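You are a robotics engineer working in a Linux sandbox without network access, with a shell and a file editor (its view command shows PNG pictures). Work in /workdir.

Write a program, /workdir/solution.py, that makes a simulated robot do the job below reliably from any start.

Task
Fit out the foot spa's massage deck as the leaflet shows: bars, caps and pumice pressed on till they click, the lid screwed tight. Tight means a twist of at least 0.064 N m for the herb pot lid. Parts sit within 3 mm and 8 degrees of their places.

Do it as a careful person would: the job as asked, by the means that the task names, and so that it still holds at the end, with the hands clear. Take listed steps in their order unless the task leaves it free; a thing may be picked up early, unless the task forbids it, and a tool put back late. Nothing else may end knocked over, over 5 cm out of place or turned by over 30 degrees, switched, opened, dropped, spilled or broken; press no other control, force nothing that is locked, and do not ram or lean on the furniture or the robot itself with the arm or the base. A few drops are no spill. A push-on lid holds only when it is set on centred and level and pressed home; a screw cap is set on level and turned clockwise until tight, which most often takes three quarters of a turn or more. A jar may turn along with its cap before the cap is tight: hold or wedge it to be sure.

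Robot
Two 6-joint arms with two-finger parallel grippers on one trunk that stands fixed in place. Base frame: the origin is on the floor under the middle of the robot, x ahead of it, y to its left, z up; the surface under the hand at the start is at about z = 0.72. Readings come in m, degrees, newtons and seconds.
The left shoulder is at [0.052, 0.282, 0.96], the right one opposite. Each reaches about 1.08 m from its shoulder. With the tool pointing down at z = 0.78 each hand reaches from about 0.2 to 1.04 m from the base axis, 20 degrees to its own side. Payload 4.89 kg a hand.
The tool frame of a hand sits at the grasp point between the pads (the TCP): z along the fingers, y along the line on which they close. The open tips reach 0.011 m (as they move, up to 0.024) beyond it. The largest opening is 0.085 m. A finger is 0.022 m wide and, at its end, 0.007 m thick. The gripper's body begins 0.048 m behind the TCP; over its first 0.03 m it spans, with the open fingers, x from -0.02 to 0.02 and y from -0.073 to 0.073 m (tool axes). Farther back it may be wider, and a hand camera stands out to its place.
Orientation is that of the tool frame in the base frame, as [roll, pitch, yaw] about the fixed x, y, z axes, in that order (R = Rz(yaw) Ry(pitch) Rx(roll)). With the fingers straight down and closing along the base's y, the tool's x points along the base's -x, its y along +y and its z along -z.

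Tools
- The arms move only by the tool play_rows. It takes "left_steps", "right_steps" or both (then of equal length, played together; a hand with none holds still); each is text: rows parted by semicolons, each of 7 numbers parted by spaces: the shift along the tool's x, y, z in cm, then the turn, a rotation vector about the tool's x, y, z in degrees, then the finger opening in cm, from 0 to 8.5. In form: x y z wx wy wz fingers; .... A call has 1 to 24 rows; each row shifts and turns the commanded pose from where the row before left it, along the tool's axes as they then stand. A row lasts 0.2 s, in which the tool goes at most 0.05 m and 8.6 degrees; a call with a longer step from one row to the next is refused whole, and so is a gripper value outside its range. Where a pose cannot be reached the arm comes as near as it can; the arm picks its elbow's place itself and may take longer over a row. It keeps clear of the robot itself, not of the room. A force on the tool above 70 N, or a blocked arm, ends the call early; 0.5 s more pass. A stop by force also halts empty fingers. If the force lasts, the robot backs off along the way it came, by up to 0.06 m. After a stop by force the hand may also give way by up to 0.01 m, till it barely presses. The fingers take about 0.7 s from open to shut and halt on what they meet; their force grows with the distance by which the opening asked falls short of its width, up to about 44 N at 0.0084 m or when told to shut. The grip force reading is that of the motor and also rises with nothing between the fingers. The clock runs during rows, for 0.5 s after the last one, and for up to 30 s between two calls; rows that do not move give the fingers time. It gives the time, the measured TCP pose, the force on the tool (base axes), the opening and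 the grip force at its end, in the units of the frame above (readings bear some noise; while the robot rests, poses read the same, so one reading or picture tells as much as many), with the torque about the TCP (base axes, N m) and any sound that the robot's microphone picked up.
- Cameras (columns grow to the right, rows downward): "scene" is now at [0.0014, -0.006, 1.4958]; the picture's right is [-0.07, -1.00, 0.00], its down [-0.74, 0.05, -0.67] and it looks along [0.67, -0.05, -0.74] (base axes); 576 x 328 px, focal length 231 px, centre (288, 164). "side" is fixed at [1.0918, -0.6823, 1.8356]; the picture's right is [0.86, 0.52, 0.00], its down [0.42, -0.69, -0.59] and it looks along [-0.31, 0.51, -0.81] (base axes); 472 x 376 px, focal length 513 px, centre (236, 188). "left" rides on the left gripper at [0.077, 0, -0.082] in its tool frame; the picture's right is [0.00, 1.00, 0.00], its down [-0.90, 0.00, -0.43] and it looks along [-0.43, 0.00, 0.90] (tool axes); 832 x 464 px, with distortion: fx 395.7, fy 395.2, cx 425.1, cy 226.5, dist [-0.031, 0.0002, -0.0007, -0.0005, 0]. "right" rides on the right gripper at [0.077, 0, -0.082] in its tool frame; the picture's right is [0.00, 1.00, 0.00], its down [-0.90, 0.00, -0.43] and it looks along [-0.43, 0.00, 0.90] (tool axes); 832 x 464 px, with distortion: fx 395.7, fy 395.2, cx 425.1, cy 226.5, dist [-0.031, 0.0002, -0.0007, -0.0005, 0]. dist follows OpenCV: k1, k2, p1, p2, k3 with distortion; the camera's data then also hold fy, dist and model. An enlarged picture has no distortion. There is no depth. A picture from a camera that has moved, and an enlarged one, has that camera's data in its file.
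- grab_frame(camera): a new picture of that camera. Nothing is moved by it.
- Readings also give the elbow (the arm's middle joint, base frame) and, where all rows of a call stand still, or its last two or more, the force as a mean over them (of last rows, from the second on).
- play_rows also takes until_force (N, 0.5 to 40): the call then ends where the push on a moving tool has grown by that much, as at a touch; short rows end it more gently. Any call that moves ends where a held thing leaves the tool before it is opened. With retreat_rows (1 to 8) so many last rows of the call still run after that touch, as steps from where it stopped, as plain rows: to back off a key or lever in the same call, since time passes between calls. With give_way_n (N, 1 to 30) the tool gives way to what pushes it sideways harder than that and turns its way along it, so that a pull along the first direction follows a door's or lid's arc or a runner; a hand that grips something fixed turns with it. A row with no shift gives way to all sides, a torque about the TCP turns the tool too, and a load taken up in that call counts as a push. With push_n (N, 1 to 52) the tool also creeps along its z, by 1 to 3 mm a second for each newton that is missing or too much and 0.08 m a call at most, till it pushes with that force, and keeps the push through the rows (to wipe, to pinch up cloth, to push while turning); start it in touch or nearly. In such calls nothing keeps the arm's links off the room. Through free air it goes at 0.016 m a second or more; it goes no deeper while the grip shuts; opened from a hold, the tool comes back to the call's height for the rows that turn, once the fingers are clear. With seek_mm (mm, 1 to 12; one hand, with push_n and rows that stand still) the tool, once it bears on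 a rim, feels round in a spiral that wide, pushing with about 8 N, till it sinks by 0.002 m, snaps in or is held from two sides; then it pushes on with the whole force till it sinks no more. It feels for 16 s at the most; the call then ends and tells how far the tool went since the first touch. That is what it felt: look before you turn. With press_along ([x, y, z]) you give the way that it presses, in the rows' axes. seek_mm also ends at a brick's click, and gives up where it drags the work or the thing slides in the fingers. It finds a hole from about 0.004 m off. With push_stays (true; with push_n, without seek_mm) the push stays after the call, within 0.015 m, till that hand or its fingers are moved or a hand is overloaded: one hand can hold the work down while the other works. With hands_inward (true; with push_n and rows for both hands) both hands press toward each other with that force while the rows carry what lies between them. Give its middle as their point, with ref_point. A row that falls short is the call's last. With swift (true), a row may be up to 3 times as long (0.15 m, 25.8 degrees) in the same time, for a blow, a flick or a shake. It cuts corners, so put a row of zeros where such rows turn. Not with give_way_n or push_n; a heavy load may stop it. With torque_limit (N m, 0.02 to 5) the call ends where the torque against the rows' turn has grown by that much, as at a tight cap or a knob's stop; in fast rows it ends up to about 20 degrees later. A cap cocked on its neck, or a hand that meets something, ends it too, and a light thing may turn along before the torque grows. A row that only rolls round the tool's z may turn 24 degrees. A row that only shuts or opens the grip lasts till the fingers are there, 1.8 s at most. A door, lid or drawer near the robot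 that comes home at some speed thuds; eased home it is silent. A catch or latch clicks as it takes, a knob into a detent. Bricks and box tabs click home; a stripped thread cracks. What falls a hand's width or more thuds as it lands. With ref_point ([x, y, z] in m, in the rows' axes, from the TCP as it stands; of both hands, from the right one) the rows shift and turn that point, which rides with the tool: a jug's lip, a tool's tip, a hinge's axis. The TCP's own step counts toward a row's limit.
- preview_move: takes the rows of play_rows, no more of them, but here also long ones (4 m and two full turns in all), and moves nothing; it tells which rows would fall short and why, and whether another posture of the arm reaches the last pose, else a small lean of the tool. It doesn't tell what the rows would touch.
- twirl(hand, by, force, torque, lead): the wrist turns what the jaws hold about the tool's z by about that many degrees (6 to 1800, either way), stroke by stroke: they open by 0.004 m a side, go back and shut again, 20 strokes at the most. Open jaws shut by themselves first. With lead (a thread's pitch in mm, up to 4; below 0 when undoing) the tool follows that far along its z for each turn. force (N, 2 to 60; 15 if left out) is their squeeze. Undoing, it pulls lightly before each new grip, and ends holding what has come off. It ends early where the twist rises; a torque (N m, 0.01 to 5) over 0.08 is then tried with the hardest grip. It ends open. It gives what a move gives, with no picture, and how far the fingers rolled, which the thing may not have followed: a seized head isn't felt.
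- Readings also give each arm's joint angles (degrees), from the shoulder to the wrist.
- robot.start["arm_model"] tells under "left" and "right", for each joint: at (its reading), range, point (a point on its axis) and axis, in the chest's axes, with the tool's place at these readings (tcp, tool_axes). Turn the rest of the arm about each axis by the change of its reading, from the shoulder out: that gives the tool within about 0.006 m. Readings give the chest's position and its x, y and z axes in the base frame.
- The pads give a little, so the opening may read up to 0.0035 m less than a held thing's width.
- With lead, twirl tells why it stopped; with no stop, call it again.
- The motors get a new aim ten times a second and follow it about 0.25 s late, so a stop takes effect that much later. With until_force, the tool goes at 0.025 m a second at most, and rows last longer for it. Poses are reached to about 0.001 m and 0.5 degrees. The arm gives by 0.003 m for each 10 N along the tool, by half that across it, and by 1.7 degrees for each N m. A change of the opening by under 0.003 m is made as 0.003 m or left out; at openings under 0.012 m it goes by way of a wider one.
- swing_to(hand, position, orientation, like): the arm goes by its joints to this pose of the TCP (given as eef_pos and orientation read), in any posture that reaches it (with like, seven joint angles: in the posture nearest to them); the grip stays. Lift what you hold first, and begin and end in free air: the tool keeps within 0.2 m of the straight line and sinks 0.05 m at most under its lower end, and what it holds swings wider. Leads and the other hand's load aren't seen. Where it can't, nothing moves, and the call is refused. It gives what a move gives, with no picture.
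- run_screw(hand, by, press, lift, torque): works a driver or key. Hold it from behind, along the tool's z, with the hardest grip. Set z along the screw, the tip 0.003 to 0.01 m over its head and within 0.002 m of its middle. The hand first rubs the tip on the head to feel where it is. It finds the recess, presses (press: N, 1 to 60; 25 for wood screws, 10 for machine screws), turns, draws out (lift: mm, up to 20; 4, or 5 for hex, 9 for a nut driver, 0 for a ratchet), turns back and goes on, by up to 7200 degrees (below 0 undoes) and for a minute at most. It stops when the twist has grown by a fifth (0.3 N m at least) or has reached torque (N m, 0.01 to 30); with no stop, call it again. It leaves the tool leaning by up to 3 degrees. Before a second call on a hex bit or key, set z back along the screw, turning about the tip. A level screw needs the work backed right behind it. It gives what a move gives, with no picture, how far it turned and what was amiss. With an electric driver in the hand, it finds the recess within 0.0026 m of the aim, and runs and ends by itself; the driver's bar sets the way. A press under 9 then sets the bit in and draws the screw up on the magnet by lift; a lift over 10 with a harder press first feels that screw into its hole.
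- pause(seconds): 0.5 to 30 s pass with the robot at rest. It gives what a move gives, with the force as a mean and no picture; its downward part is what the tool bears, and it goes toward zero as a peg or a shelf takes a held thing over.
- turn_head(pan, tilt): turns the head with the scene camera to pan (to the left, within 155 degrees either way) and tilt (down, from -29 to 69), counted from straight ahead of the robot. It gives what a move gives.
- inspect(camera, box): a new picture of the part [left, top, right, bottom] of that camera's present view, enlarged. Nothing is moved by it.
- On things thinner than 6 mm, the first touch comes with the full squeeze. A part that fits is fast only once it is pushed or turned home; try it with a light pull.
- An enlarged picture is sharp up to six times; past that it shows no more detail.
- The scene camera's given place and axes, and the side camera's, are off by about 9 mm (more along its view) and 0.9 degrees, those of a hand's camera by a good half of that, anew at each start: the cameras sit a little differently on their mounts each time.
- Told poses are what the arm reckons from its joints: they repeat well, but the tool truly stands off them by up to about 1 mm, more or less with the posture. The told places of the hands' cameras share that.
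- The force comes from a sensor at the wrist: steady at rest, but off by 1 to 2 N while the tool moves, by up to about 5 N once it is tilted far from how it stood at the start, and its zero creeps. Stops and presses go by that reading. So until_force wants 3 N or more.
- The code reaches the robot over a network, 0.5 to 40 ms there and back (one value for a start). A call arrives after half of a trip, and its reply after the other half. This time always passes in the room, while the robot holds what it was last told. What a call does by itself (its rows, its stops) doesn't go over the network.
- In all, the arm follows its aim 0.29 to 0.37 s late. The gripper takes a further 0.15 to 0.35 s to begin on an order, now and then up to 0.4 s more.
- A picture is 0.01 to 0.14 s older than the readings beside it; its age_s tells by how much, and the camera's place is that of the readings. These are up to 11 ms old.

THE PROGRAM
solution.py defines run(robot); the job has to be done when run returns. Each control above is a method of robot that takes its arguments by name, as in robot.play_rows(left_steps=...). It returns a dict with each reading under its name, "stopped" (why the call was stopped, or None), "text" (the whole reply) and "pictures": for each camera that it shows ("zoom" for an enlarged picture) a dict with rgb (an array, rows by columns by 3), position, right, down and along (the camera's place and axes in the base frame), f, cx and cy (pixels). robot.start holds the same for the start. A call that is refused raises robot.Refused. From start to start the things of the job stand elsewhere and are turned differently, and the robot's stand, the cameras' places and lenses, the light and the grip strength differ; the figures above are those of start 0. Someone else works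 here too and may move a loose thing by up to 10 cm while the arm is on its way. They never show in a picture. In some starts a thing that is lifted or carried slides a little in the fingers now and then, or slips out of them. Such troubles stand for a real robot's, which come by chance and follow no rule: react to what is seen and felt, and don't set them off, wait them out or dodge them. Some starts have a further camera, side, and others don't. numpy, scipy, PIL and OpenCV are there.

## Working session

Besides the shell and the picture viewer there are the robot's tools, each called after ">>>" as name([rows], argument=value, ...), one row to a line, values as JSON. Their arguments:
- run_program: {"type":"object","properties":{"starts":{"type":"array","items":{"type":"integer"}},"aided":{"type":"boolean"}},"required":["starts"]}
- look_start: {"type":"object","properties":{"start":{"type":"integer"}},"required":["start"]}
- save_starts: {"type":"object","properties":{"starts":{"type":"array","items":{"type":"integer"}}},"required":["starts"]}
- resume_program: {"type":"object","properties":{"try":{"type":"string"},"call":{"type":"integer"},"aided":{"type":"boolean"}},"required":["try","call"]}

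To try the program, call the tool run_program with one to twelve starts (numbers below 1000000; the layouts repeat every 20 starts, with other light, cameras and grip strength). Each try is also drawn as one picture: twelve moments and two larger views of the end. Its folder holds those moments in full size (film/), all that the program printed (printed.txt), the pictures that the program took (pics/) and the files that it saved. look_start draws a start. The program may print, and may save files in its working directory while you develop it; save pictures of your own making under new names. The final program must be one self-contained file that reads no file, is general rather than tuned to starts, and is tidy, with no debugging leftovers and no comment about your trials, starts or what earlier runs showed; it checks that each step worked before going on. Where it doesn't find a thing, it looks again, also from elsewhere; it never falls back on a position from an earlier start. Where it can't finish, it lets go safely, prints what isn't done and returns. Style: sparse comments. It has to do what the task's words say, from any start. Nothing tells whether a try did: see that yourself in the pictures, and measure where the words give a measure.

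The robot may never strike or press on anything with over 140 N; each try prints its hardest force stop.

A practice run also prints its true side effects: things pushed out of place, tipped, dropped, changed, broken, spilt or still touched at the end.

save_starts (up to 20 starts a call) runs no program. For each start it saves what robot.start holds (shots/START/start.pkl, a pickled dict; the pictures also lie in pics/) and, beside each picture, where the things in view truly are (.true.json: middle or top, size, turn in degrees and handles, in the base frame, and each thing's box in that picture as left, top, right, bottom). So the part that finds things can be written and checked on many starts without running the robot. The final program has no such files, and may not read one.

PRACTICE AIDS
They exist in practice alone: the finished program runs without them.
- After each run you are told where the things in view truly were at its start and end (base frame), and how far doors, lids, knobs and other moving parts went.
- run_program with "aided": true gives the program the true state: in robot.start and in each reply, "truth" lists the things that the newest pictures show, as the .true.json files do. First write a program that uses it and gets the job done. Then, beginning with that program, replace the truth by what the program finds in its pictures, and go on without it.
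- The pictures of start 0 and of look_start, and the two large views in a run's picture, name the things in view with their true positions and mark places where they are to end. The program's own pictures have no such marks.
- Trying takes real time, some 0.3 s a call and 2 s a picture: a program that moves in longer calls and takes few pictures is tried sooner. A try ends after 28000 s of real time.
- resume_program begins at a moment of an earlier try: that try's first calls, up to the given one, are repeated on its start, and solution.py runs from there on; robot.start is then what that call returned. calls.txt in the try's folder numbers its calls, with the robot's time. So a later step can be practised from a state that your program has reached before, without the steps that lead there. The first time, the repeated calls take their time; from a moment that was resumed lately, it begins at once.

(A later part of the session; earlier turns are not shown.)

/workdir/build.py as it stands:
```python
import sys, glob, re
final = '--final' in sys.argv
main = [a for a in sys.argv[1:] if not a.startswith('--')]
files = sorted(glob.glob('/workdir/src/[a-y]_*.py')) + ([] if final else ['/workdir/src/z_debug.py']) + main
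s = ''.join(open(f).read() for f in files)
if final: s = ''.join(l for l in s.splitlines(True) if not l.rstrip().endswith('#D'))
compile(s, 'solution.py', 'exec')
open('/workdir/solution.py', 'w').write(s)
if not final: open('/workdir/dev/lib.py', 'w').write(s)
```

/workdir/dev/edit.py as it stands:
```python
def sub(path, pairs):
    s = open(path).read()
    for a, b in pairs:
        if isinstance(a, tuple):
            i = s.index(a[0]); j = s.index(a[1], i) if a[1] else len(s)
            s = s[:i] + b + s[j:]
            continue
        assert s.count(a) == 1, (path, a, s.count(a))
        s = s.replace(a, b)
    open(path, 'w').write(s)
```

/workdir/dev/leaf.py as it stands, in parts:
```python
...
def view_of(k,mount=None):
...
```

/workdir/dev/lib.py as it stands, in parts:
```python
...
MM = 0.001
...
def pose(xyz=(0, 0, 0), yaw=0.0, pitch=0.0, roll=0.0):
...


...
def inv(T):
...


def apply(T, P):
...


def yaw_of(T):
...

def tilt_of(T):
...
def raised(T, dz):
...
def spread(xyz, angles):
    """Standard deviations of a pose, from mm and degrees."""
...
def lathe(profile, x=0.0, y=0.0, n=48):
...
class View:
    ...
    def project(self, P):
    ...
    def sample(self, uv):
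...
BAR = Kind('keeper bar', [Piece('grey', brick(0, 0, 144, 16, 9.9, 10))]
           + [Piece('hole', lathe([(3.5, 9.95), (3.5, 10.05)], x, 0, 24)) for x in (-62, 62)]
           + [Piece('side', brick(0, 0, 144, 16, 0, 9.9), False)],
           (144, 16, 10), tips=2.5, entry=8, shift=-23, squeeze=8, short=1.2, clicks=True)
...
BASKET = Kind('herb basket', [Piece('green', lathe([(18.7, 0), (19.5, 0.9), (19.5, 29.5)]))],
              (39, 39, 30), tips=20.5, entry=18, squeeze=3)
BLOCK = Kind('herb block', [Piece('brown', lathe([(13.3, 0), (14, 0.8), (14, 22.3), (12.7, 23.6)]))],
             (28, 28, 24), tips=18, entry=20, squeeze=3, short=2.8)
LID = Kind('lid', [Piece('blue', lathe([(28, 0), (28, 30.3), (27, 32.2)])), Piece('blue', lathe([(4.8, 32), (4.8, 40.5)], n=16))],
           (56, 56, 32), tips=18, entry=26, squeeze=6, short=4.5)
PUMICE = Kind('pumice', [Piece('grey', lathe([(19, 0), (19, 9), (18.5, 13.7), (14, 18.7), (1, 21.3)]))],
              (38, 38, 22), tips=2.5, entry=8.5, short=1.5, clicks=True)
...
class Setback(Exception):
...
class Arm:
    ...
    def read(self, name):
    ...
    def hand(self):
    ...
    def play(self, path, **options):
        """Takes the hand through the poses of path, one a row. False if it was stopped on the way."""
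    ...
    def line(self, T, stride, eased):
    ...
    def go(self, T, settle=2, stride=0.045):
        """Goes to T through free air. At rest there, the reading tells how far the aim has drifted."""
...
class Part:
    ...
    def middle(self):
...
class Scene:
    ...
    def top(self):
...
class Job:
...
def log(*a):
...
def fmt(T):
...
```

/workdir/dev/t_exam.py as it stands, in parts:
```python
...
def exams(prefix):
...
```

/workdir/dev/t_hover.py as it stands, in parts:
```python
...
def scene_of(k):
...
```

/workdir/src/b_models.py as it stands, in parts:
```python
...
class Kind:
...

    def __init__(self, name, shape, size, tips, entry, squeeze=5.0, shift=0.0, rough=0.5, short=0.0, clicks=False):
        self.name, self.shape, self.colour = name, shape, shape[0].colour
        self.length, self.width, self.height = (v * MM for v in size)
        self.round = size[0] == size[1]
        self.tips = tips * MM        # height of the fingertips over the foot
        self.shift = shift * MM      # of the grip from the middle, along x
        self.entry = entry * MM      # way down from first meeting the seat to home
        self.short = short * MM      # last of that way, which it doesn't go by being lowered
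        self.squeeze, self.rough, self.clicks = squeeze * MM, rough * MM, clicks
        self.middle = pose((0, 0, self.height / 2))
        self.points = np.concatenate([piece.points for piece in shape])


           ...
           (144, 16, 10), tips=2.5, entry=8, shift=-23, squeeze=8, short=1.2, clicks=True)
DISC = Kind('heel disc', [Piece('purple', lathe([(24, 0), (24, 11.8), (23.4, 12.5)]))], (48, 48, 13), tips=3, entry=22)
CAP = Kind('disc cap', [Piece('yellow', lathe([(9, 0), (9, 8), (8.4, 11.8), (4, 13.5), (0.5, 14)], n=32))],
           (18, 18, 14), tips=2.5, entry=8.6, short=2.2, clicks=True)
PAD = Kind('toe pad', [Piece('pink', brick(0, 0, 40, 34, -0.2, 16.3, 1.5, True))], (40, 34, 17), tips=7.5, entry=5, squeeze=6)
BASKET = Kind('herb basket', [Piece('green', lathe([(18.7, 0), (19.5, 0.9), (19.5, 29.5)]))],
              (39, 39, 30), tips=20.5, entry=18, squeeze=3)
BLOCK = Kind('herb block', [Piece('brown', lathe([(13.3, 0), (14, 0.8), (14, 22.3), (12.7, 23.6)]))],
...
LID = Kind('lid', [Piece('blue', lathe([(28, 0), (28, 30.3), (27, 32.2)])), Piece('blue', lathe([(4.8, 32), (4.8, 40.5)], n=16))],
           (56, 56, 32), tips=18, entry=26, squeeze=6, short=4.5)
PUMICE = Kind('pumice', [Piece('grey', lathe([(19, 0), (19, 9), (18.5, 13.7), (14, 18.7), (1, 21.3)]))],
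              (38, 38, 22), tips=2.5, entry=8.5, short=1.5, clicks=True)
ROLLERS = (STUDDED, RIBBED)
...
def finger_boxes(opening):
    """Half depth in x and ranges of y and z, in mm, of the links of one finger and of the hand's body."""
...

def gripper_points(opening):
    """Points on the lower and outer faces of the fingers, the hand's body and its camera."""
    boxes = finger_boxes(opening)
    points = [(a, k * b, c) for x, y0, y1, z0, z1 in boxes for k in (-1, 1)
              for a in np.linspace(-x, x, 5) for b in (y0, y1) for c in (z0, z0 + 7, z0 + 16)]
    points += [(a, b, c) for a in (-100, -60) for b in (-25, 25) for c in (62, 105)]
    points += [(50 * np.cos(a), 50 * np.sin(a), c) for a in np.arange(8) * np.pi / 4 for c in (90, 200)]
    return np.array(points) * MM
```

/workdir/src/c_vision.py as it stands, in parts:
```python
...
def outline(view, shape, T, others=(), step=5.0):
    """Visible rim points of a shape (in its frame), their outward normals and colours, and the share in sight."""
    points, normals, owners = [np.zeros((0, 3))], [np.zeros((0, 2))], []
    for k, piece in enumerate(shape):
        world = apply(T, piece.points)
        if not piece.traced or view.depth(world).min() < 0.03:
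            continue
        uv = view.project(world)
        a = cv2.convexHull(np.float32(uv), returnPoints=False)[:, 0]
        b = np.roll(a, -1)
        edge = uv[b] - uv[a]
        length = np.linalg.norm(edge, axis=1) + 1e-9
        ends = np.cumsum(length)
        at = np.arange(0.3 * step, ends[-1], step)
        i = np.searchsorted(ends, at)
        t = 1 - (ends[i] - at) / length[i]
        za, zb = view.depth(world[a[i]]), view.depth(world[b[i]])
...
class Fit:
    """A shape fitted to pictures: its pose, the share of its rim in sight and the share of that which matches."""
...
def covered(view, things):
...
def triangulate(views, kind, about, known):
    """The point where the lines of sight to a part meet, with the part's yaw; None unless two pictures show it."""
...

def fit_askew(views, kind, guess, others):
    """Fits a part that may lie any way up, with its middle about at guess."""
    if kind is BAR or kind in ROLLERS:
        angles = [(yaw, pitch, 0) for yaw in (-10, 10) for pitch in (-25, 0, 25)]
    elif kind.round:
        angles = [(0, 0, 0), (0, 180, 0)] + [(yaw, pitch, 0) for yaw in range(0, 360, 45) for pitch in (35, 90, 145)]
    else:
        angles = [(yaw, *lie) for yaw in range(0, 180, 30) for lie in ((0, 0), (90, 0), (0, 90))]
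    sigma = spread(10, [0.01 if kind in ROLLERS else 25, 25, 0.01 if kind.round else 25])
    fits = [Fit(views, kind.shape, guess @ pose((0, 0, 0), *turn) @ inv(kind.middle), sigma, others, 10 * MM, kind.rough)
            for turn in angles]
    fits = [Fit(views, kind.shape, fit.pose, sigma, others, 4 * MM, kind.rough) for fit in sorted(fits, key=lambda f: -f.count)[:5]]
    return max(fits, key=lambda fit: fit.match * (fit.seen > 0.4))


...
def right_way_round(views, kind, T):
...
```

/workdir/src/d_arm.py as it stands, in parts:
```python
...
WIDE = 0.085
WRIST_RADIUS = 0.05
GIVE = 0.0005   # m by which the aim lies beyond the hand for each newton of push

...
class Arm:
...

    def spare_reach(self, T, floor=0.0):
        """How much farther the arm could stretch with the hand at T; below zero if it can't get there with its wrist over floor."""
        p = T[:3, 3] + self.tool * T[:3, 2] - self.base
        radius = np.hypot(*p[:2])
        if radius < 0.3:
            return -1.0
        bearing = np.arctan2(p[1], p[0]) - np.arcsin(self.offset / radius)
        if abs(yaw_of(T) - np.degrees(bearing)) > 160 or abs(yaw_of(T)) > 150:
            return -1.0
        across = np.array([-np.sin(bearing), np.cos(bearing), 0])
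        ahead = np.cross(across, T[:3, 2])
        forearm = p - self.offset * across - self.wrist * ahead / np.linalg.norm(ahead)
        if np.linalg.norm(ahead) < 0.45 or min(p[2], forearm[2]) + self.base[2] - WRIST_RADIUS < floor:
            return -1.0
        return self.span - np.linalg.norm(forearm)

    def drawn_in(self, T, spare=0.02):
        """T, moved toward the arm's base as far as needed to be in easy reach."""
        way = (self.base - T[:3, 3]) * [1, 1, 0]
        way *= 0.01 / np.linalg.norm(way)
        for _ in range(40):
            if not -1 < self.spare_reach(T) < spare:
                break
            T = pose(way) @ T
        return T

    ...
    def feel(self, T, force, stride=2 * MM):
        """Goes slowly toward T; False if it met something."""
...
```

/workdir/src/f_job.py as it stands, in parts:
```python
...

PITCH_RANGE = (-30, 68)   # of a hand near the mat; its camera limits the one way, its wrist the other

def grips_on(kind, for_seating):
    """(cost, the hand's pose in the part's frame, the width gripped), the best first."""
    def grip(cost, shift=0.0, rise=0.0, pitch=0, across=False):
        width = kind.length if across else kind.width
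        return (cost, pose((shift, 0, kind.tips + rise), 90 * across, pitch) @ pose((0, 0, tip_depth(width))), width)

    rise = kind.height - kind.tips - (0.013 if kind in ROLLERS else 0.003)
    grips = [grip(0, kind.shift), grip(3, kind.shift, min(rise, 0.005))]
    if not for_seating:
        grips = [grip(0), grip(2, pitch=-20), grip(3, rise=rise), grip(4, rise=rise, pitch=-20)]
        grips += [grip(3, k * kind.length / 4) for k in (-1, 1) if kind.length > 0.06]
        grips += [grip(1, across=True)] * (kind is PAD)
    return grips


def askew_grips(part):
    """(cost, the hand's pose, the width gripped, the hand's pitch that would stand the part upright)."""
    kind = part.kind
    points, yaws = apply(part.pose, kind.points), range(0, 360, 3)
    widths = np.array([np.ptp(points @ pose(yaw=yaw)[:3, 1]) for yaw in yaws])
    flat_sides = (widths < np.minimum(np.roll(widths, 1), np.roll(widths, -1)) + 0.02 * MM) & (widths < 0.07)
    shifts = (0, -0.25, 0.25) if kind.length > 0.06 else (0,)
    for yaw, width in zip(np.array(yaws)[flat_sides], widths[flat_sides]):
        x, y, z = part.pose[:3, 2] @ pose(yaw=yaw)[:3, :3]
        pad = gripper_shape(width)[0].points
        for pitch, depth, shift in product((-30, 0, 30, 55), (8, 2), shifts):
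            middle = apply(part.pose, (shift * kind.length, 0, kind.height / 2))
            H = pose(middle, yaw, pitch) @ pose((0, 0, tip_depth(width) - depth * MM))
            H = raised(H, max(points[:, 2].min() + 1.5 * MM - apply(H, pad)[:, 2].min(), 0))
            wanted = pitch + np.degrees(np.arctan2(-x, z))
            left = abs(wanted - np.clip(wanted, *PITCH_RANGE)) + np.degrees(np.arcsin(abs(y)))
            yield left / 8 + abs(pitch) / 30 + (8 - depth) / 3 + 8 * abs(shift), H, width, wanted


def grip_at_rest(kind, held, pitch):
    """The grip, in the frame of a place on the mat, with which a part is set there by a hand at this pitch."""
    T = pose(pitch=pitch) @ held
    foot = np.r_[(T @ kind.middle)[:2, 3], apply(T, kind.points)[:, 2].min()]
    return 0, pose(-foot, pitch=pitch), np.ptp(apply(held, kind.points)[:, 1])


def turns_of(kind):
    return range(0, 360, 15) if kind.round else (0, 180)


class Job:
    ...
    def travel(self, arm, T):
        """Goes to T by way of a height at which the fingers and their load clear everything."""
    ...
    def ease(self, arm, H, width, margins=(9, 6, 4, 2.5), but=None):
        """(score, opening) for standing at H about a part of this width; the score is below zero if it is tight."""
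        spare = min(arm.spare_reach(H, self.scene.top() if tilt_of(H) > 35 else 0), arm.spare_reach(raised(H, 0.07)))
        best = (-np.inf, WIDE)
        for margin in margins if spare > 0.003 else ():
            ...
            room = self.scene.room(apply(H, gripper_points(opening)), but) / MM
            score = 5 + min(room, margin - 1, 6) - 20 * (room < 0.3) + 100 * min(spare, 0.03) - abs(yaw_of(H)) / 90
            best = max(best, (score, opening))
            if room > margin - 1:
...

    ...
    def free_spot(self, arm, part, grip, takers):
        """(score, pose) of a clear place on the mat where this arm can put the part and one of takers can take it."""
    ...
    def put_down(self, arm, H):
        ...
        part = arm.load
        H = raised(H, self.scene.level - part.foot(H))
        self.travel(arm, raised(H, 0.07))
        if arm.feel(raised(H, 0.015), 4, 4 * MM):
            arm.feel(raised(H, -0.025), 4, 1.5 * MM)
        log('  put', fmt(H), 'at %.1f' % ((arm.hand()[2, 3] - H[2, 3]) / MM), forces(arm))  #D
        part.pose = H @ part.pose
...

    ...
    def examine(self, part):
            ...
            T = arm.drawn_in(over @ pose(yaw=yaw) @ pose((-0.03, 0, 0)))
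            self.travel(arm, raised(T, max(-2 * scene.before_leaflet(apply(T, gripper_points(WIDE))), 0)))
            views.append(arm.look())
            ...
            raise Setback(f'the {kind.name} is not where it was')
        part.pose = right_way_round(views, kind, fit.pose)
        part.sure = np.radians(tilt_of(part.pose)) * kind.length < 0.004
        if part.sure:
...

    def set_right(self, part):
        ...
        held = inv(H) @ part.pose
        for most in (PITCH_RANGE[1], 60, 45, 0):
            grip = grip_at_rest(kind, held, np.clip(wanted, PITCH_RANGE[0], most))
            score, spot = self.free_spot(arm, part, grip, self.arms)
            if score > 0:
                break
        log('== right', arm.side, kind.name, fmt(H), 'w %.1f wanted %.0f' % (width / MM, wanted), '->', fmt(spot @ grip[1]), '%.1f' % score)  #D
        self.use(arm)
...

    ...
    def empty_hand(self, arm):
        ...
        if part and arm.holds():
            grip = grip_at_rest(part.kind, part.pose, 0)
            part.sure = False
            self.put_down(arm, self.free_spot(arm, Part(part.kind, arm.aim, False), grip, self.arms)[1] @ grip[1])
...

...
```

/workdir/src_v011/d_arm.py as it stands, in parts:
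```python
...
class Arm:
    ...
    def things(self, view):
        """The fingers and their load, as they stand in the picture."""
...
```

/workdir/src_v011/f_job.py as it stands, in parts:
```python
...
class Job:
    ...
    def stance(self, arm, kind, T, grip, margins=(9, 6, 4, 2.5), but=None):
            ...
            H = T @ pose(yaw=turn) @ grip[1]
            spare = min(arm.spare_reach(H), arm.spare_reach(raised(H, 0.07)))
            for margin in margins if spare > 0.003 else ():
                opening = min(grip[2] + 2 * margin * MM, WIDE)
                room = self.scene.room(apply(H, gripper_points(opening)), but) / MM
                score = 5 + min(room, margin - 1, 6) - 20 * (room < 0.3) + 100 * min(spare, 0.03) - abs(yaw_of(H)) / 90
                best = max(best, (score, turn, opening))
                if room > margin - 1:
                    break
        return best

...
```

```bash
cd /workdir; python3 - <<'EOF'
import sys; sys.path.insert(0,'dev')
from edit import sub
sub('src/b_models.py', [
("short=0.0, clicks=False):", "short=0.0, clicks=False, mark=None):"),
("        self.middle = pose(", "        self.mark = mark             # height of the end that tells which way up it is, and the radius of its bore (0: nubs)\n        self.middle = pose("),
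("(48, 48, 13), tips=3, entry=22)", "(48, 48, 13), tips=3, entry=22, mark=(12.5, 0))"),
("entry=8.6, short=2.2, clicks=True)", "entry=8.6, short=2.2, clicks=True, mark=(0, 3.7))"),
("(40, 34, 17), tips=7.5, entry=5, squeeze=6)", "(40, 34, 17), tips=7.5, entry=5, squeeze=6, mark=(16.3, 0))"),
("tips=20.5, entry=18, squeeze=3)", "tips=20.5, entry=18, squeeze=3, mark=(29.5, 17))"),
("squeeze=6, short=4.5)", "squeeze=6, short=4.5, mark=(0, 24.5))"),
("entry=8.5, short=1.5, clicks=True)", "entry=8.5, short=1.5, clicks=True, mark=(0, 4.8))"),
(("def gripper_points(opening):", None), '''def finger_points(opening):
    """Points on the lower and outer faces of the fingers and the palm."""
    return MM * np.array([(a, k * b, c) for x, y0, y1, z0, z1 in finger_boxes(opening) for k in (-1, 1)
                          for a in np.linspace(-x, x, 5) for b in (y0, y1) for c in (z0, z0 + 7, z0 + 16)])


CAMERA_BODY = np.array([(x, y, z) for x, z in ((-62, 70), (-77, 78), (-92, 88), (-100, 108)) for y in (-25, -8, 8, 25)]) * MM
HAND_BODY = np.r_[CAMERA_BODY, lathe([(40, 72), (55, 88), (55, 104), (48, 125), (48, 150), (48, 175), (48, 200)], n=20) * MM]
WRIST_JOINT = lathe([(0, -55), (25, -50), (42, -35), (55, 0)], n=10) * MM
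'''),
])
sub('src/d_arm.py', [
("WRIST_RADIUS = 0.05\n", ""),
(("    def spare_reach(self", "    def drawn_in"), '''    def wrist_joints(self, T):
        """The two crossings of the wrist's axes and the forearm's end, with the hand at T; None if it can't stand so."""
        p = T[:3, 3] + self.tool * T[:3, 2] - self.base
        radius = np.hypot(*p[:2])
        bearing = np.arctan2(p[1], p[0]) - np.arcsin(self.offset / max(radius, 0.3))
        across = np.array([-np.sin(bearing), np.cos(bearing), 0])
        ahead = np.cross(across, T[:3, 2])
        size = np.linalg.norm(ahead)
        if radius < 0.3 or size < 0.45 or abs(yaw_of(T) - np.degrees(bearing)) > 160 or abs(yaw_of(T)) > 150:
            return None
        return self.base + np.cumsum([p, -self.wrist * ahead / size, -self.offset * across], axis=0)

    def spare_reach(self, T):
        """How much farther the arm could stretch with the hand at T; below zero if it can't get there."""
        joints = self.wrist_joints(T)
        return -1.0 if joints is None else self.span - np.linalg.norm(joints[2] - self.base)

    def bulk(self, T):
        """Points on the hand's body, its camera and the wrist."""
        return np.concatenate([apply(T, HAND_BODY), *(joint + WRIST_JOINT for joint in self.wrist_joints(T))])

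'''),
])
sub('src/c_vision.py', [
(("def fit_askew(", None), '''def mark_seen(views, kind, T):
    """Above zero if the end with the bore or the nubs shows where T puts it, below zero if that end looks plain."""
    z, bore = np.array(kind.mark) * MM
    radius = kind.width / 2
    x, y = np.mgrid[-radius:radius:0.5 * MM, -radius:radius:0.5 * MM]
    r, face, total = np.hypot(x, y), apply(T, np.dstack([x, y, np.full_like(x, z)])), 0.0
    for view in views:
        eye = apply(inv(T), view.cam[:3, 3]) - [0, 0, z]
        facing = eye[2] / np.linalg.norm(eye) * (1 if z else -1)
        uv = np.float32(view.project(face))
        if facing < 0.15 or cv2.remap(covered(view, view.gripper), uv, None, cv2.INTER_NEAREST)[r < radius].mean() > 0.03:
            continue
        shade = np.log(view.sample(uv).max(-1) + 8)
        if bore:
            strength = (np.percentile(shade[(r > bore) & (r < radius)], 70) - np.percentile(shade[r < bore], 30)) / 0.3
        else:
            grain = cv2.GaussianBlur(shade, (0, 0), 1.2) - cv2.GaussianBlur(shade, (0, 0), 3)
            strength = np.percentile(np.abs(grain[(r > 0.45 * radius) & (r < 0.85 * radius)]), 85) / 0.016
        total += facing * min(strength - 1, 1)
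    return total


def turned_over(kind, T):
    return T @ kind.middle @ pose(roll=180) @ inv(kind.middle)


def fit_askew(views, kind, guess, others):
    """Fits a part that may lie any way up, with its middle about at guess."""
    def fitted(T, reach):
        sigma = spread(10, [0.01 if kind in ROLLERS else 25, 25, 0.01 if kind.round else 25])
        return Fit(views, kind.shape, T, sigma, others, reach * MM, kind.rough)

    if kind.long:
        angles = product((-10, 10), (-25, 0, 25), (0,))
    elif kind.round:
        angles = [(0, 0, 0), (0, 180, 0), *product(range(0, 360, 45), (35, 90, 145), (0,))]
    else:
        angles = [(yaw, *lie) for yaw in range(0, 180, 30) for lie in ((0, 0), (90, 0), (0, 90))]
    fits = sorted((fitted(guess @ pose((0, 0, 0), *turn) @ inv(kind.middle), 10) for turn in angles), key=lambda fit: -fit.count)
    best = max((fitted(fit.pose, 4) for fit in fits[:5]), key=lambda fit: fit.match * (fit.seen > 0.4))
    if kind.long:
        return best
    both = best, fitted(fitted(turned_over(kind, best.pose), 8).pose, 3)
    if kind.mark:  #D
        views[-1].notes.append('marks %s' % [(round(mark_seen(views, kind, f.pose), 2), round(f.match, 2), round(tilt_of(f.pose))) for f in both])  #D
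    return max(both, key=lambda fit: 3 * fit.match + (mark_seen(views, kind, fit.pose) if kind.mark else fit.pose[2, 2]))
'''),
])
sub('src/b_models.py', [("        self.round = size[0] == size[1]\n", "        self.round, self.long = size[0] == size[1], size[0] > 2 * size[1]\n")])
sub('src/f_job.py', [
("PITCH_RANGE = (-30, 68)", "PITCH_RANGE = (-52, 76)"),
("for k in (-1, 1) if kind.length > 0.06]", "for k in (-1, 1) if kind.long]"),
("if kind.length > 0.06 else (0,)", "if kind.long else (0,)"),
("product((-30, 0, 30, 55), (8, 2), shifts)", "product((PITCH_RANGE[0], -30, 0, 30, 55), (8, 2), shifts)"),
("""            left = abs(wanted - np.clip(wanted, *PITCH_RANGE)) + np.degrees(np.arcsin(abs(y)))
            yield left / 8 + abs(pitch) / 30 +""", """            left = abs(wanted - np.clip(wanted, -50, 60)) + np.degrees(np.arcsin(abs(y)))
            yield left / 6 + abs(pitch) / 30 +"""),
(("def grip_at_rest(", "def turns_of"), '''def grip_at_rest(kind, held, pitch):
    """The grip, in the frame of a place on the mat, with which a hand at this pitch sets a part there, and the drop left."""
    T = pose(pitch=pitch) @ held
    foot, body = apply(T, kind.points)[:, 2].min(), apply(pose(pitch=pitch), HAND_BODY)[:, 2].min() - 2 * MM
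    origin = np.r_[(T @ kind.middle)[:2, 3], min(foot, body)]
    return (0, pose(-origin, pitch=pitch), np.ptp(apply(held, kind.points)[:, 1])), foot - origin[2]


'''),
(("        spare = min(arm.spare_reach(H, self", "            score = 5 +"), '''        spare = min(arm.spare_reach(H), arm.spare_reach(raised(H, 0.07)))
        best = (-np.inf, WIDE)
        if spare < 0.003 or arm.bulk(H)[:, 2].min() < self.scene.level + MM:
            return best
        headroom = self.scene.room(arm.bulk(H), but)
        for margin in margins:
            opening = min(width + 2 * margin * MM, WIDE)
            room = min(self.scene.room(apply(H, finger_points(opening)), but), headroom) / MM
'''),
("""        H = raised(H, self.scene.level - part.foot(H))
        self.travel(arm, raised(H, 0.07))
        if arm.feel(raised(H, 0.015), 4, 4 * MM):
            arm.feel(raised(H, -0.025), 4, 1.5 * MM)
""", """        self.travel(arm, raised(H, 0.07))
        if arm.feel(raised(H, 0.015), 4, 4 * MM):
            arm.feel(raised(H, -min(0.025, apply(H, HAND_BODY)[:, 2].min() - self.scene.level - MM)), 4, 1.5 * MM)
"""),
("apply(T, gripper_points(WIDE))), 0)))", "apply(T, finger_points(WIDE))), 0)))"),
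("        part.pose = right_way_round(views, kind, fit.pose)\n", "        part.pose = fit.pose\n        log('  ', views[-1].notes)  #D\n"),
("""        for most in (PITCH_RANGE[1], 60, 45, 0):
            grip = grip_at_rest(kind, held, np.clip(wanted, PITCH_RANGE[0], most))
            score, spot = self.free_spot(arm, part, grip, self.arms)
            if score > 0:
                break
""", """        for pitch in dict.fromkeys(np.clip(wanted, PITCH_RANGE[0], PITCH_RANGE[1]).clip(-most, most) for most in (90, 68, 60, 45, 30, 0)):
            grip, drop = grip_at_rest(kind, held, pitch)
            score, spot = self.free_spot(arm, part, grip, self.arms)
            if score > 0 and drop < 0.01:
                break
"""),
("grip = grip_at_rest(part.kind, part.pose, 0)\n", "grip = grip_at_rest(part.kind, part.pose, 0)[0]\n"),
])
EOF
python3 build.py && python3 dev/t_right.py 2>&1 | sed -E 's/\| -?0\.0 /| /g' | grep -E "^62|Error|line"
cat > dev/t_ask.py <<'EOF'
import sys; sys.path.insert(0,'dev')
from t_exam import *
import time
for j,e in enumerate(exams(sys.argv[1])):
    kind=e['kind']; vs=[view_of(e['K'][i]) for i in e['ids']]; sc=scene_of(e['K'][e['ids'][0]])
    part=min((p for p in sc.loose if p.kind is kind),key=lambda p:np.linalg.norm(p.middle()-e['about'])); t=time.time()
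    g=triangulate(vs,kind,e['about'],sc.things(part)); f=fit_askew(vs,kind,g,sc.things(part))
    lab=e['label']*(-1 if j in(7,36) else 1)
    print(j,kind.name[:6],'%.2f'%(f.pose[:3,2]@lab),vs[-1].notes[-1:] and vs[-1].notes[-1].replace('np.float64','').replace('np.float32','')[6:],'%.0fs'%(time.time()-t),end=' | ' if j%2==0 else '\n')
EOF
python3 dev/t_ask.py 012
```

```text
62 disc cap (0, 0, 180) left (600.1 -156.5 751.9 | -52.0 6.0) 18 -> (594.9 -140.5 745.7 | 60.0 90.0) tilt 68 9.3s
62 disc cap (0, 90, 0) left (620.4 -155.2 754.9 | 30.0 0.0) 18 -> (599.5 -159.7 749.4 | -52.0 -0.0) tilt 8 2.3s
62 disc cap (0, -90, 0) left (604.6 -155.2 754.9 | -30.0 0.0) 18 -> (594.9 -143.0 744.0 | 60.0 90.0) tilt 0 2.3s
62 disc cap (80, 90, 0) left (613.7 -147.4 754.9 | -30.0 -99.0) 18 -> (594.9 -143.0 744.2 | 60.0 90.0) tilt 1 2.2s
62 disc cap (30, 20, 0) left (612.5 -155.2 754.5 | 0.0 30.0) 18 -> (609.5 -159.7 750.9 | -20.0 -0.0) tilt 0 3.6s
62 pumice (0, 0, 180) right (826.0 -305.2 751.0 | -52.0 33.0) 38 -> (818.9 -295.0 755.1 | 68.0 -75.0) tilt 60 5.7s
62 pumice (0, 90, 0) right (835.6 -299.0 762.5 | 0.0 0.0) 38 -> (683.9 -216.8 758.4 | -52.0 -15.0) tilt 38 2.6s
62 pumice (0, -90, 0) right (828.4 -299.0 760.6 | -30.0 0.0) 38 -> (705.7 -226.0 747.3 | 60.0 -30.0) tilt 0 2.4s
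62 pumice (80, 90, 0) right (836.7 -291.9 760.6 | -30.0 -99.0) 38 -> (705.7 -226.0 747.7 | 60.0 -30.0) tilt 1 2.4s
62 pumice (30, 20, 0) right (835.6 -299.0 760.4 | 0.0 30.0) 38 -> (690.0 -219.7 753.7 | -20.0 -0.0) tilt 0 4.0s
62 toe pad (0, 0, 180) left (571.9 -241.9 750.4 | 55.0 78.0) 40 -> (603.4 -248.2 754.7 | -52.0 -45.0) tilt 73 0.7s
62 toe pad (0, 90, 0) left (562.2 -251.8 762.0 | -30.0 -12.0) 34 -> (624.0 -250.6 745.3 | 60.0 45.0) tilt 0 0.7s
62 toe pad (0, -90, 0) right (581.3 -255.8 757.6 | 55.0 -12.0) 34 -> (608.9 -253.7 750.0 | -35.0 -45.0) tilt 0 0.8s
62 toe pad (80, 90, 0) right (566.8 -260.2 761.9 | -30.0 69.0) 34 -> (605.8 -230.6 745.6 | 60.0 135.0) tilt 1 0.8s
62 toe pad (30, 20, 0) left (569.4 -253.3 758.5 | 0.0 18.0) 34 -> (618.5 -256.1 751.8 | 20.0 45.0) tilt 0 0.7s
62 lid (0, 0, 180) left (644.8 -341.2 764.5 | -52.0 3.0) 56 -> (590.6 -56.2 765.3 | 76.0 -105.0) tilt 52 3.8s
62 lid (0, 90, 0) right (668.2 -340.5 763.8 | 55.0 0.0) 56 -> (648.2 -259.7 754.6 | -35.0 -0.0) tilt 0 2.3s
62 lid (0, -90, 0) left (652.9 -340.5 767.2 | -30.0 0.0) 56 -> (657.5 -250.0 750.9 | 60.0 75.0) tilt 0 2.2s
62 lid (80, 90, 0) left (659.6 -334.8 767.1 | -30.0 -99.0) 57 -> (657.5 -250.1 751.4 | 60.0 75.0) tilt 1 2.1s
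62 lid (30, 20, 0) right (658.7 -340.5 765.3 | 0.0 30.0) 56 -> (650.9 -259.7 756.0 | -20.0 -0.0) tilt 0 3.0s
62 herb basket (0, 0, 180) left (793.5 -222.7 752.4 | -52.0 3.0) 39 -> (591.4 -53.1 763.2 | 76.0 -105.0) tilt 52 4.1s
62 herb basket (0, 90, 0) right (811.9 -222.1 761.0 | 30.0 0.0) 39 -> (803.6 -219.8 755.4 | -52.0 -0.0) tilt 8 2.1s
62 herb basket (0, -90, 0) left (797.6 -222.1 761.0 | -30.0 0.0) 39 -> (658.1 -247.8 751.3 | 60.0 75.0) tilt 0 1.9s
62 herb basket (80, 90, 0) left (806.6 -210.6 756.8 | 55.0 81.0) 39 -> (686.7 -219.7 756.1 | -35.0 -0.0) tilt 1 2.2s
62 herb basket (30, 20, 0) right (804.7 -222.1 763.9 | 0.0 30.0) 39 -> (790.0 -219.8 757.6 | -20.0 -0.0) tilt 0 2.2s
0 disc c 1.00 [((-2.09), (1.0), 178), (0.0, (1.0), 1)] 2s | 1 disc c 1.00 [((0.43), (0.99), 90), ((-0.4), (0.83), 89)] 1s
2 disc c 1.00 [((2.44), (1.0), 178), (0.0, (0.99), 1)] 1s | 3 disc c 1.00 [((0.08), (0.99), 85), ((-0.54), (0.85), 95)] 2s
4 disc c 1.00 [(0.0, (0.99), 1), ((-2.15), (0.99), 178)] 1s | 5 pumice 1.00 [(0.0, (0.99), 1), ((-0.66), (0.98), 176)] 2s
6 pumice 1.00 [((2.26), (0.99), 179), (0.0, (0.98), 1)] 2s | 7 pumice 1.00 [(0.0, (1.0), 2), ((2.42), (1.0), 179)] 2s
8 heel d 1.00 [((1.6), (0.98), 1), (0.0, (0.98), 179)] 2s | 9 heel d 1.00 [((0.25), (0.97), 90), ((-0.22), (0.96), 90)] 2s
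10 heel d 1.00 [((-1.28), (1.0), 0), (0.0, (1.0), 180)] 2s | 11 heel d 1.00 [((0.76), (0.94), 90), (0.0, (0.92), 90)] 2s
12 herb b 1.00 [] 2s | 13 herb b -1.00 [] 2s
14 herb b -1.00 [] 2s | 15 herb b 1.00 [] 2s
16 herb b 1.00 [] 2s | 17 toe pa 1.00 [((2.16), (1.0), 0), (0.0, (1.0), 180)] 1s
18 toe pa 1.00 [((-0.36), (0.98), 90), ((0.22), (0.98), 90)] 1s | 19 toe pa 1.00 [((-1.54), (1.0), 0), (0.0, (0.99), 180)] 1s
20 toe pa 1.00 [((-1.58), (1.0), 0), (0.0, (1.0), 180)] 1s | 21 toe pa 1.00 [((0.87), (0.98), 90), ((-0.06), (0.98), 90)] 1s
22 toe pa 1.00 [((2.41), (0.99), 0), (0.0, (0.99), 180)] 1s | 23 herb b 1.00 [((2.33), (0.99), 0), (0.0, (1.0), 180)] 2s
24 herb b 1.00 [((0.21), (0.98), 90), ((-0.13), (0.97), 90)] 2s | 25 herb b 1.00 [((-1.94), (0.99), 0), (0.0, (0.99), 180)] 2s
26 herb b 1.00 [((-0.02), (0.96), 90), ((0.29), (0.94), 90)] 2s | 27 herb b 1.00 [((2.33), (0.99), 0), (0.0, (0.99), 180)] 2s
28 lid 1.00 [(0.0, (0.99), 0), ((-1.66), (1.0), 180)] 2s | 29 lid 1.00 [((0.53), (0.95), 90), (0.0, (0.9), 90)] 2s
30 lid 1.00 [(0.0, (1.0), 0), ((2.25), (1.0), 180)] 2s | 31 lid 1.00 [(0.0, (1.0), 90), ((-0.23), (0.95), 91)] 2s
32 lid 1.00 [(0.0, (1.0), 1), ((-1.66), (1.0), 179)] 2s | 33 disc c 1.00 [(0.0, (1.0), 0), ((-2.37), (0.99), 177)] 2s
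34 disc c 1.00 [((0.31), (1.0), 86), ((-0.49), (0.88), 94)] 2s | 35 disc c 1.00 [((2.4), (1.0), 179), (0.0, (0.99), 1)] 1s
36 disc c 1.00 [((2.36), (1.0), 179), (0.0, (0.98), 4)] 2s | 
```

```bash
cd /workdir; cat > dev/p_drop.py <<'EOF'


_offer, _rng, _drops = Job.offer, np.random.default_rng(), {}
def offer(self, arm, seat):
    part = arm.load; kind = part.kind
    chance = 0.25 if kind in ROLLERS else 0.5 if kind is BAR else 0.75
    if _drops.get(kind, 0) < (1 if kind in ROLLERS or kind in (BASKET, BLOCK, LID, PUMICE) else 2) and _rng.random() < chance:
        _drops[kind] = _drops.get(kind, 0) + 1
        T = self.scene.deck @ seat @ inv(part.pose)
        floor = self.scene.top() + 0.01 + max(0.024, T[2, 3] - part.foot(T))
        if _rng.random() < 0.3:
            path = arm.line(raised(arm.aim, floor - arm.aim[2, 3]), 0.045, True); k = 1
        else:
            arm.go(raised(arm.aim, floor - arm.aim[2, 3]), 0)
            path = arm.line(raised(T, floor - T[2, 3]), 0.045, True); k = int(_rng.integers(0, max(len(path) - 2, 1)))
        if k: arm.play(path[:k])
        arm.asked += 0.02
        arm.play((path[k:] + path[-1:] * 4)[:4])
        arm.asked = arm.read('width')
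        log('INJECT', kind.name, fmt(inv(self.scene.deck) @ arm.hand()))
        raise Setback('injected')
    return _offer(self, arm, seat)
Job.offer = offer
EOF
python3 build.py dev/p_drop.py
```

```text
(no output)
```

>>> run_program(starts=[1,2,3,4,6,7])

```text
start 1: the program ran to its end; ended at 608 s after 319 calls; force stops 0; side effects: none; picture: runs/015_start1/film.png
truly, at the start (base frame, m): ribbed roller middle [0.865, 0.305, 0.741], turned -90.0 degrees; studded roller middle [0.865, 0.185, 0.741], turned -90.0 degrees; ribbed roller middle [0.865, 0.245, 0.741], turned -90.0 degrees; ribbed roller middle [0.772, 0.275, 0.741], turned -93.0 degrees; studded roller middle [0.703, 0.31, 0.741], turned -4.0 degrees; ribbed roller middle [0.755, 0.185, 0.741], turned -90.0 degrees; heel disc middle [0.635, 0.29, 0.734], turned -83.0 degrees; toe pad middle [0.866, -0.239, 0.736], turned 83.0 degrees; heel disc middle [0.635, 0.205, 0.734], turned -89.0 degrees; toe pad middle [0.906, -0.301, 0.736], turned 110.0 degrees; herb basket middle [0.615, -0.252, 0.743], turned 105.0 degrees; pressed herb block middle [0.619, -0.327, 0.74], turned -29.0 degrees; keeper bar middle [0.655, 0.065, 0.733], turned -89.0 degrees; keeper bar middle [0.602, 0.065, 0.733], turned -89.0 degrees; keeper bar middle [0.602, -0.115, 0.733], turned -89.0 degrees; disc cap middle [0.644, -0.047, 0.735], turned -137.0 degrees
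truly, at the end (base frame, m): ribbed roller middle [0.836, 0.046, 0.759], turned -90.0 degrees; studded roller middle [0.834, 0.0, 0.759], turned -90.0 degrees; ribbed roller middle [0.809, 0.094, 0.755], turned -104.0 degrees; ribbed roller middle [0.754, -0.046, 0.759], turned -90.0 degrees; studded roller middle [0.754, 0.0, 0.759], turned -90.0 degrees; ribbed roller middle [0.756, 0.046, 0.759], turned -90.0 degrees; heel disc middle [0.635, 0.29, 0.734], turned -83.0 degrees; toe pad middle [0.866, -0.239, 0.736], turned 83.0 degrees; heel disc middle [0.635, 0.205, 0.734], turned -89.0 degrees; toe pad middle [0.906, -0.301, 0.736], turned 110.0 degrees; herb basket middle [0.615, -0.252, 0.743], turned 105.0 degrees; pressed herb block middle [0.619, -0.327, 0.74], turned -29.0 degrees; keeper bar middle [0.655, 0.065, 0.733], turned -89.0 degrees; keeper bar middle [0.602, 0.065, 0.733], turned -89.0 degrees; keeper bar middle [0.602, -0.115, 0.733], turned -89.0 degrees; disc cap middle [0.644, -0.047, 0.735], turned -137.0 degrees
Not fitted: ribbed roller, keeper bar, keeper bar, keeper bar, heel disc, heel disc, disc cap, disc cap, toe pad, toe pad, herb basket, herb block, lid, pumice

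start 2: the program ran to its end; ended at 507 s after 241 calls; force stops 0; side effects: none; picture: runs/015_start2/film.png
truly, at the start (base frame, m): ribbed roller middle [0.815, 0.105, 0.741], turned -90.0 degrees; studded roller middle [0.825, -0.015, 0.741], turned -94.0 degrees; ribbed roller middle [0.815, 0.045, 0.741], turned -90.0 degrees; ribbed roller middle [0.705, 0.045, 0.741], turned -90.0 degrees; studded roller middle [0.705, 0.105, 0.741], turned -90.0 degrees; ribbed roller middle [0.705, -0.015, 0.741], turned -90.0 degrees; heel disc middle [0.598, 0.079, 0.734], turned 110.0 degrees; toe pad middle [0.676, -0.416, 0.736], turned 88.0 degrees; heel disc middle [0.585, 0.005, 0.734], turned -89.0 degrees; toe pad middle [0.766, -0.541, 0.736], turned -155.0 degrees; herb basket middle [0.834, -0.437, 0.743], turned 93.0 degrees; pressed herb block middle [0.654, -0.48, 0.74], turned 85.0 degrees; keeper bar middle [0.605, -0.135, 0.733], turned -89.0 degrees; keeper bar middle [0.552, -0.135, 0.733], turned -89.0 degrees; keeper bar middle [0.552, -0.315, 0.733], turned -89.0 degrees; disc cap middle [0.639, -0.03, 0.735], turned -100.0 degrees
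truly, at the end (base frame, m): ribbed roller middle [0.705, -0.154, 0.759], turned -90.0 degrees; studded roller middle [0.825, -0.016, 0.741], turned -90.0 degrees; ribbed roller middle [0.807, 0.01, 0.741], turned -89.0 degrees; ribbed roller middle [0.705, 0.046, 0.741], turned -90.0 degrees; studded roller middle [0.691, 0.019, 0.741], turned -88.0 degrees; ribbed roller middle [0.705, -0.016, 0.741], turned -89.0 degrees; heel disc middle [0.598, 0.079, 0.734], turned 110.0 degrees; toe pad middle [0.676, -0.416, 0.736], turned 88.0 degrees; heel disc middle [0.585, 0.005, 0.734], turned -89.0 degrees; toe pad middle [0.766, -0.541, 0.736], turned -155.0 degrees; herb basket middle [0.834, -0.437, 0.743], turned 93.0 degrees; pressed herb block middle [0.654, -0.48, 0.74], turned 85.0 degrees; keeper bar middle [0.605, -0.135, 0.733], turned -89.0 degrees; keeper bar middle [0.552, -0.135, 0.733], turned -89.0 degrees; keeper bar middle [0.552, -0.315, 0.733], turned -89.0 degrees; disc cap middle [0.639, -0.03, 0.735], turned -100.0 degrees
Not fitted: studded roller, ribbed roller, ribbed roller, studded roller, ribbed roller, keeper bar, keeper bar, keeper bar, heel disc, heel disc, disc cap, disc cap, toe pad, toe pad, herb basket, herb block, lid, pumice

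start 3: the program ran to its end; ended at 1298 s after 657 calls; force stops 0; side effects: none; picture: runs/015_start3/film.png
truly, at the start (base frame, m): ribbed roller middle [0.665, 0.255, 0.741], turned -90.0 degrees; studded roller middle [0.692, 0.137, 0.741], turned -84.0 degrees; ribbed roller middle [0.665, 0.195, 0.741], turned -90.0 degrees; ribbed roller middle [0.555, 0.195, 0.741], turned -90.0 degrees; studded roller middle [0.555, 0.255, 0.741], turned -90.0 degrees; ribbed roller middle [0.555, 0.135, 0.741], turned -90.0 degrees; heel disc middle [0.476, 0.223, 0.734], turned -83.0 degrees; toe pad middle [0.522, -0.343, 0.736], turned -148.0 degrees; heel disc middle [0.435, 0.155, 0.734], turned -89.0 degrees; toe pad middle [0.681, -0.347, 0.736], turned 7.0 degrees; herb basket middle [0.679, -0.268, 0.743], turned -151.0 degrees; pressed herb block middle [0.617, -0.336, 0.74], turned 109.0 degrees; keeper bar middle [0.455, 0.015, 0.733], turned -89.0 degrees; keeper bar middle [0.402, 0.015, 0.733], turned -89.0 degrees; keeper bar middle [0.402, -0.165, 0.733], turned -89.0 degrees; disc cap middle [0.449, -0.135, 0.735], turned -161.0 degrees
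truly, at the end (base frame, m): ribbed roller middle [0.636, -0.005, 0.759], turned -90.0 degrees; studded roller middle [0.555, -0.05, 0.759], turned -90.0 degrees; ribbed roller middle [0.556, -0.096, 0.759], turned -90.0 degrees; ribbed roller middle [0.635, -0.096, 0.759], turned -90.0 degrees; studded roller middle [0.635, -0.05, 0.759], turned -90.0 degrees; ribbed roller middle [0.556, -0.005, 0.759], turned -90.0 degrees; heel disc middle [0.549, 0.058, 0.748], turned -110.0 degrees; toe pad middle [0.522, -0.343, 0.736], turned -148.0 degrees; heel disc middle [0.641, 0.058, 0.748], turned -92.0 degrees; toe pad middle [0.681, -0.347, 0.736], turned 7.0 degrees; herb basket middle [0.679, -0.268, 0.743], turned -152.0 degrees; pressed herb block middle [0.617, -0.336, 0.74], turned 109.0 degrees; keeper bar middle [0.675, -0.05, 0.772], turned -90.0 degrees; keeper bar middle [0.595, -0.05, 0.772], turned 90.0 degrees; keeper bar middle [0.515, -0.05, 0.772], turned -90.0 degrees; disc cap middle [0.641, 0.058, 0.763], turned -145.0 degrees
Not fitted: disc cap, toe pad, toe pad, herb basket, herb block, lid, pumice

start 4: the program ran to its end; ended at 833 s after 387 calls; force stops 0; side effects: none; picture: runs/015_start4/film.png
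truly, at the start (base frame, m): ribbed roller middle [0.715, 0.155, 0.741], turned -90.0 degrees; studded roller middle [0.715, 0.035, 0.741], turned -90.0 degrees; ribbed roller middle [0.715, 0.095, 0.741], turned -90.0 degrees; ribbed roller middle [0.605, 0.095, 0.741], turned -90.0 degrees; studded roller middle [0.605, 0.155, 0.741], turned -90.0 degrees; ribbed roller middle [0.605, 0.035, 0.741], turned -90.0 degrees; heel disc middle [0.465, 0.135, 0.734], turned -27.0 degrees; toe pad middle [0.746, -0.381, 0.736], turned 82.0 degrees; heel disc middle [0.519, 0.046, 0.734], turned 157.0 degrees; toe pad middle [0.759, -0.458, 0.736], turned -116.0 degrees; herb basket middle [0.635, -0.385, 0.743], turned -86.0 degrees; pressed herb block middle [0.468, -0.39, 0.74], turned -117.0 degrees; keeper bar middle [0.505, -0.085, 0.733], turned -89.0 degrees; keeper bar middle [0.452, -0.085, 0.733], turned -89.0 degrees; keeper bar middle [0.452, -0.265, 0.733], turned -89.0 degrees; disc cap middle [0.519, -0.19, 0.735], turned 178.0 degrees
truly, at the end (base frame, m): ribbed roller middle [0.685, -0.196, 0.759], turned -90.0 degrees; studded roller middle [0.605, -0.15, 0.759], turned -90.0 degrees; ribbed roller middle [0.686, -0.104, 0.759], turned -90.0 degrees; ribbed roller middle [0.606, -0.196, 0.759], turned -90.0 degrees; studded roller middle [0.685, -0.15, 0.759], turned -90.0 degrees; ribbed roller middle [0.605, -0.104, 0.759], turned -90.0 degrees; heel disc middle [0.465, 0.135, 0.734], turned -27.0 degrees; toe pad middle [0.746, -0.381, 0.736], turned 82.0 degrees; heel disc middle [0.519, 0.046, 0.734], turned 157.0 degrees; toe pad middle [0.759, -0.458, 0.736], turned -116.0 degrees; herb basket middle [0.635, -0.385, 0.743], turned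 -86.0 degrees; pressed herb block middle [0.468, -0.39, 0.74], turned -117.0 degrees; keeper bar middle [0.521, -0.086, 0.733], turned -88.0 degrees; keeper bar middle [0.502, -0.096, 0.736], turned -89.0 degrees; keeper bar middle [0.452, -0.265, 0.733], turned -89.0 degrees; disc cap middle [0.519, -0.19, 0.735], turned 178.0 degrees
Not fitted: keeper bar, keeper bar, keeper bar, heel disc, heel disc, disc cap, disc cap, toe pad, toe pad, herb basket, herb block, lid, pumice

start 6: the program ran to its end; ended at 1249 s after 620 calls; force stops 0; side effects: none; picture: runs/015_start6/film.png
truly, at the start (base frame, m): ribbed roller middle [0.765, 0.205, 0.741], turned -90.0 degrees; studded roller middle [0.765, 0.085, 0.741], turned -90.0 degrees; ribbed roller middle [0.765, 0.145, 0.741], turned -90.0 degrees; ribbed roller middle [0.655, 0.145, 0.741], turned -90.0 degrees; studded roller middle [0.655, 0.205, 0.741], turned -90.0 degrees; ribbed roller middle [0.655, 0.085, 0.741], turned -90.0 degrees; heel disc middle [0.535, 0.19, 0.734], turned -83.0 degrees; toe pad middle [0.695, -0.351, 0.736], turned -175.0 degrees; heel disc middle [0.56, 0.09, 0.734], turned 175.0 degrees; toe pad middle [0.796, -0.367, 0.736], turned 123.0 degrees; herb basket middle [0.523, -0.43, 0.743], turned 41.0 degrees; pressed herb block middle [0.504, -0.367, 0.74], turned 143.0 degrees; keeper bar middle [0.56, -0.055, 0.733], turned -95.0 degrees; keeper bar middle [0.502, -0.035, 0.733], turned -89.0 degrees; keeper bar middle [0.502, -0.215, 0.733], turned -89.0 degrees; disc cap middle [0.545, -0.176, 0.735], turned -40.0 degrees
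truly, at the end (base frame, m): ribbed roller middle [0.735, -0.147, 0.759], turned -90.0 degrees; studded roller middle [0.655, -0.1, 0.759], turned -90.0 degrees; ribbed roller middle [0.735, -0.054, 0.759], turned -90.0 degrees; ribbed roller middle [0.656, -0.054, 0.759], turned 89.0 degrees; studded roller middle [0.735, -0.101, 0.759], turned -90.0 degrees; ribbed roller middle [0.655, -0.146, 0.759], turned -91.0 degrees; heel disc middle [0.742, 0.008, 0.748], turned -166.0 degrees; toe pad middle [0.76, -0.207, 0.75], turned 90.0 degrees; heel disc middle [0.649, 0.008, 0.748], turned -165.0 degrees; toe pad middle [0.628, -0.207, 0.75], turned 89.0 degrees; herb basket middle [0.694, -0.241, 0.757], turned 40.0 degrees; pressed herb block middle [0.694, -0.241, 0.766], turned 171.0 degrees; keeper bar middle [0.775, -0.101, 0.772], turned 89.0 degrees; keeper bar middle [0.695, -0.1, 0.772], turned 89.0 degrees; keeper bar middle [0.615, -0.1, 0.772], turned -90.0 degrees; disc cap middle [0.742, 0.007, 0.763], turned -41.0 degrees
The deck is fitted out.

start 7: the program ran to its end; ended at 1013 s after 513 calls; force stops 0; side effects: none; picture: runs/015_start7/film.png
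truly, at the start (base frame, m): ribbed roller middle [0.715, 0.305, 0.741], turned -90.0 degrees; studded roller middle [0.715, 0.185, 0.741], turned -90.0 degrees; ribbed roller middle [0.715, 0.245, 0.741], turned -90.0 degrees; ribbed roller middle [0.605, 0.245, 0.741], turned -90.0 degrees; studded roller middle [0.605, 0.305, 0.741], turned -90.0 degrees; ribbed roller middle [0.605, 0.185, 0.741], turned -90.0 degrees; heel disc middle [0.498, 0.258, 0.734], turned 92.0 degrees; toe pad middle [0.752, -0.241, 0.736], turned -151.0 degrees; heel disc middle [0.471, 0.186, 0.734], turned -69.0 degrees; toe pad middle [0.66, -0.249, 0.736], turned -81.0 degrees; herb basket middle [0.554, -0.22, 0.743], turned 93.0 degrees; pressed herb block middle [0.66, -0.32, 0.74], turned 68.0 degrees; keeper bar middle [0.505, 0.065, 0.733], turned -89.0 degrees; keeper bar middle [0.449, 0.05, 0.733], turned -69.0 degrees; keeper bar middle [0.452, -0.115, 0.733], turned -89.0 degrees; disc cap middle [0.522, -0.055, 0.735], turned -30.0 degrees
truly, at the end (base frame, m): ribbed roller middle [0.685, 0.046, 0.759], turned -90.0 degrees; studded roller middle [0.605, 0.0, 0.759], turned -90.0 degrees; ribbed roller middle [0.685, -0.046, 0.759], turned -90.0 degrees; ribbed roller middle [0.605, -0.046, 0.759], turned -91.0 degrees; studded roller middle [0.685, 0.0, 0.759], turned -90.0 degrees; ribbed roller middle [0.606, 0.046, 0.759], turned -90.0 degrees; heel disc middle [0.498, 0.258, 0.734], turned 92.0 degrees; toe pad middle [0.752, -0.241, 0.736], turned -151.0 degrees; heel disc middle [0.471, 0.186, 0.734], turned -69.0 degrees; toe pad middle [0.66, -0.249, 0.736], turned -81.0 degrees; herb basket middle [0.554, -0.22, 0.743], turned 93.0 degrees; pressed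 herb block middle [0.66, -0.32, 0.74], turned 68.0 degrees; keeper bar middle [0.645, 0.0, 0.772], turned 90.0 degrees; keeper bar middle [0.725, 0.0, 0.772], turned -90.0 degrees; keeper bar middle [0.606, -0.024, 0.777], turned -90.0 degrees; disc cap middle [0.522, -0.055, 0.735], turned -30.0 degrees
Not fitted: keeper bar, heel disc, heel disc, disc cap, disc cap, toe pad, toe pad, herb basket, herb block, lid, pumice
```

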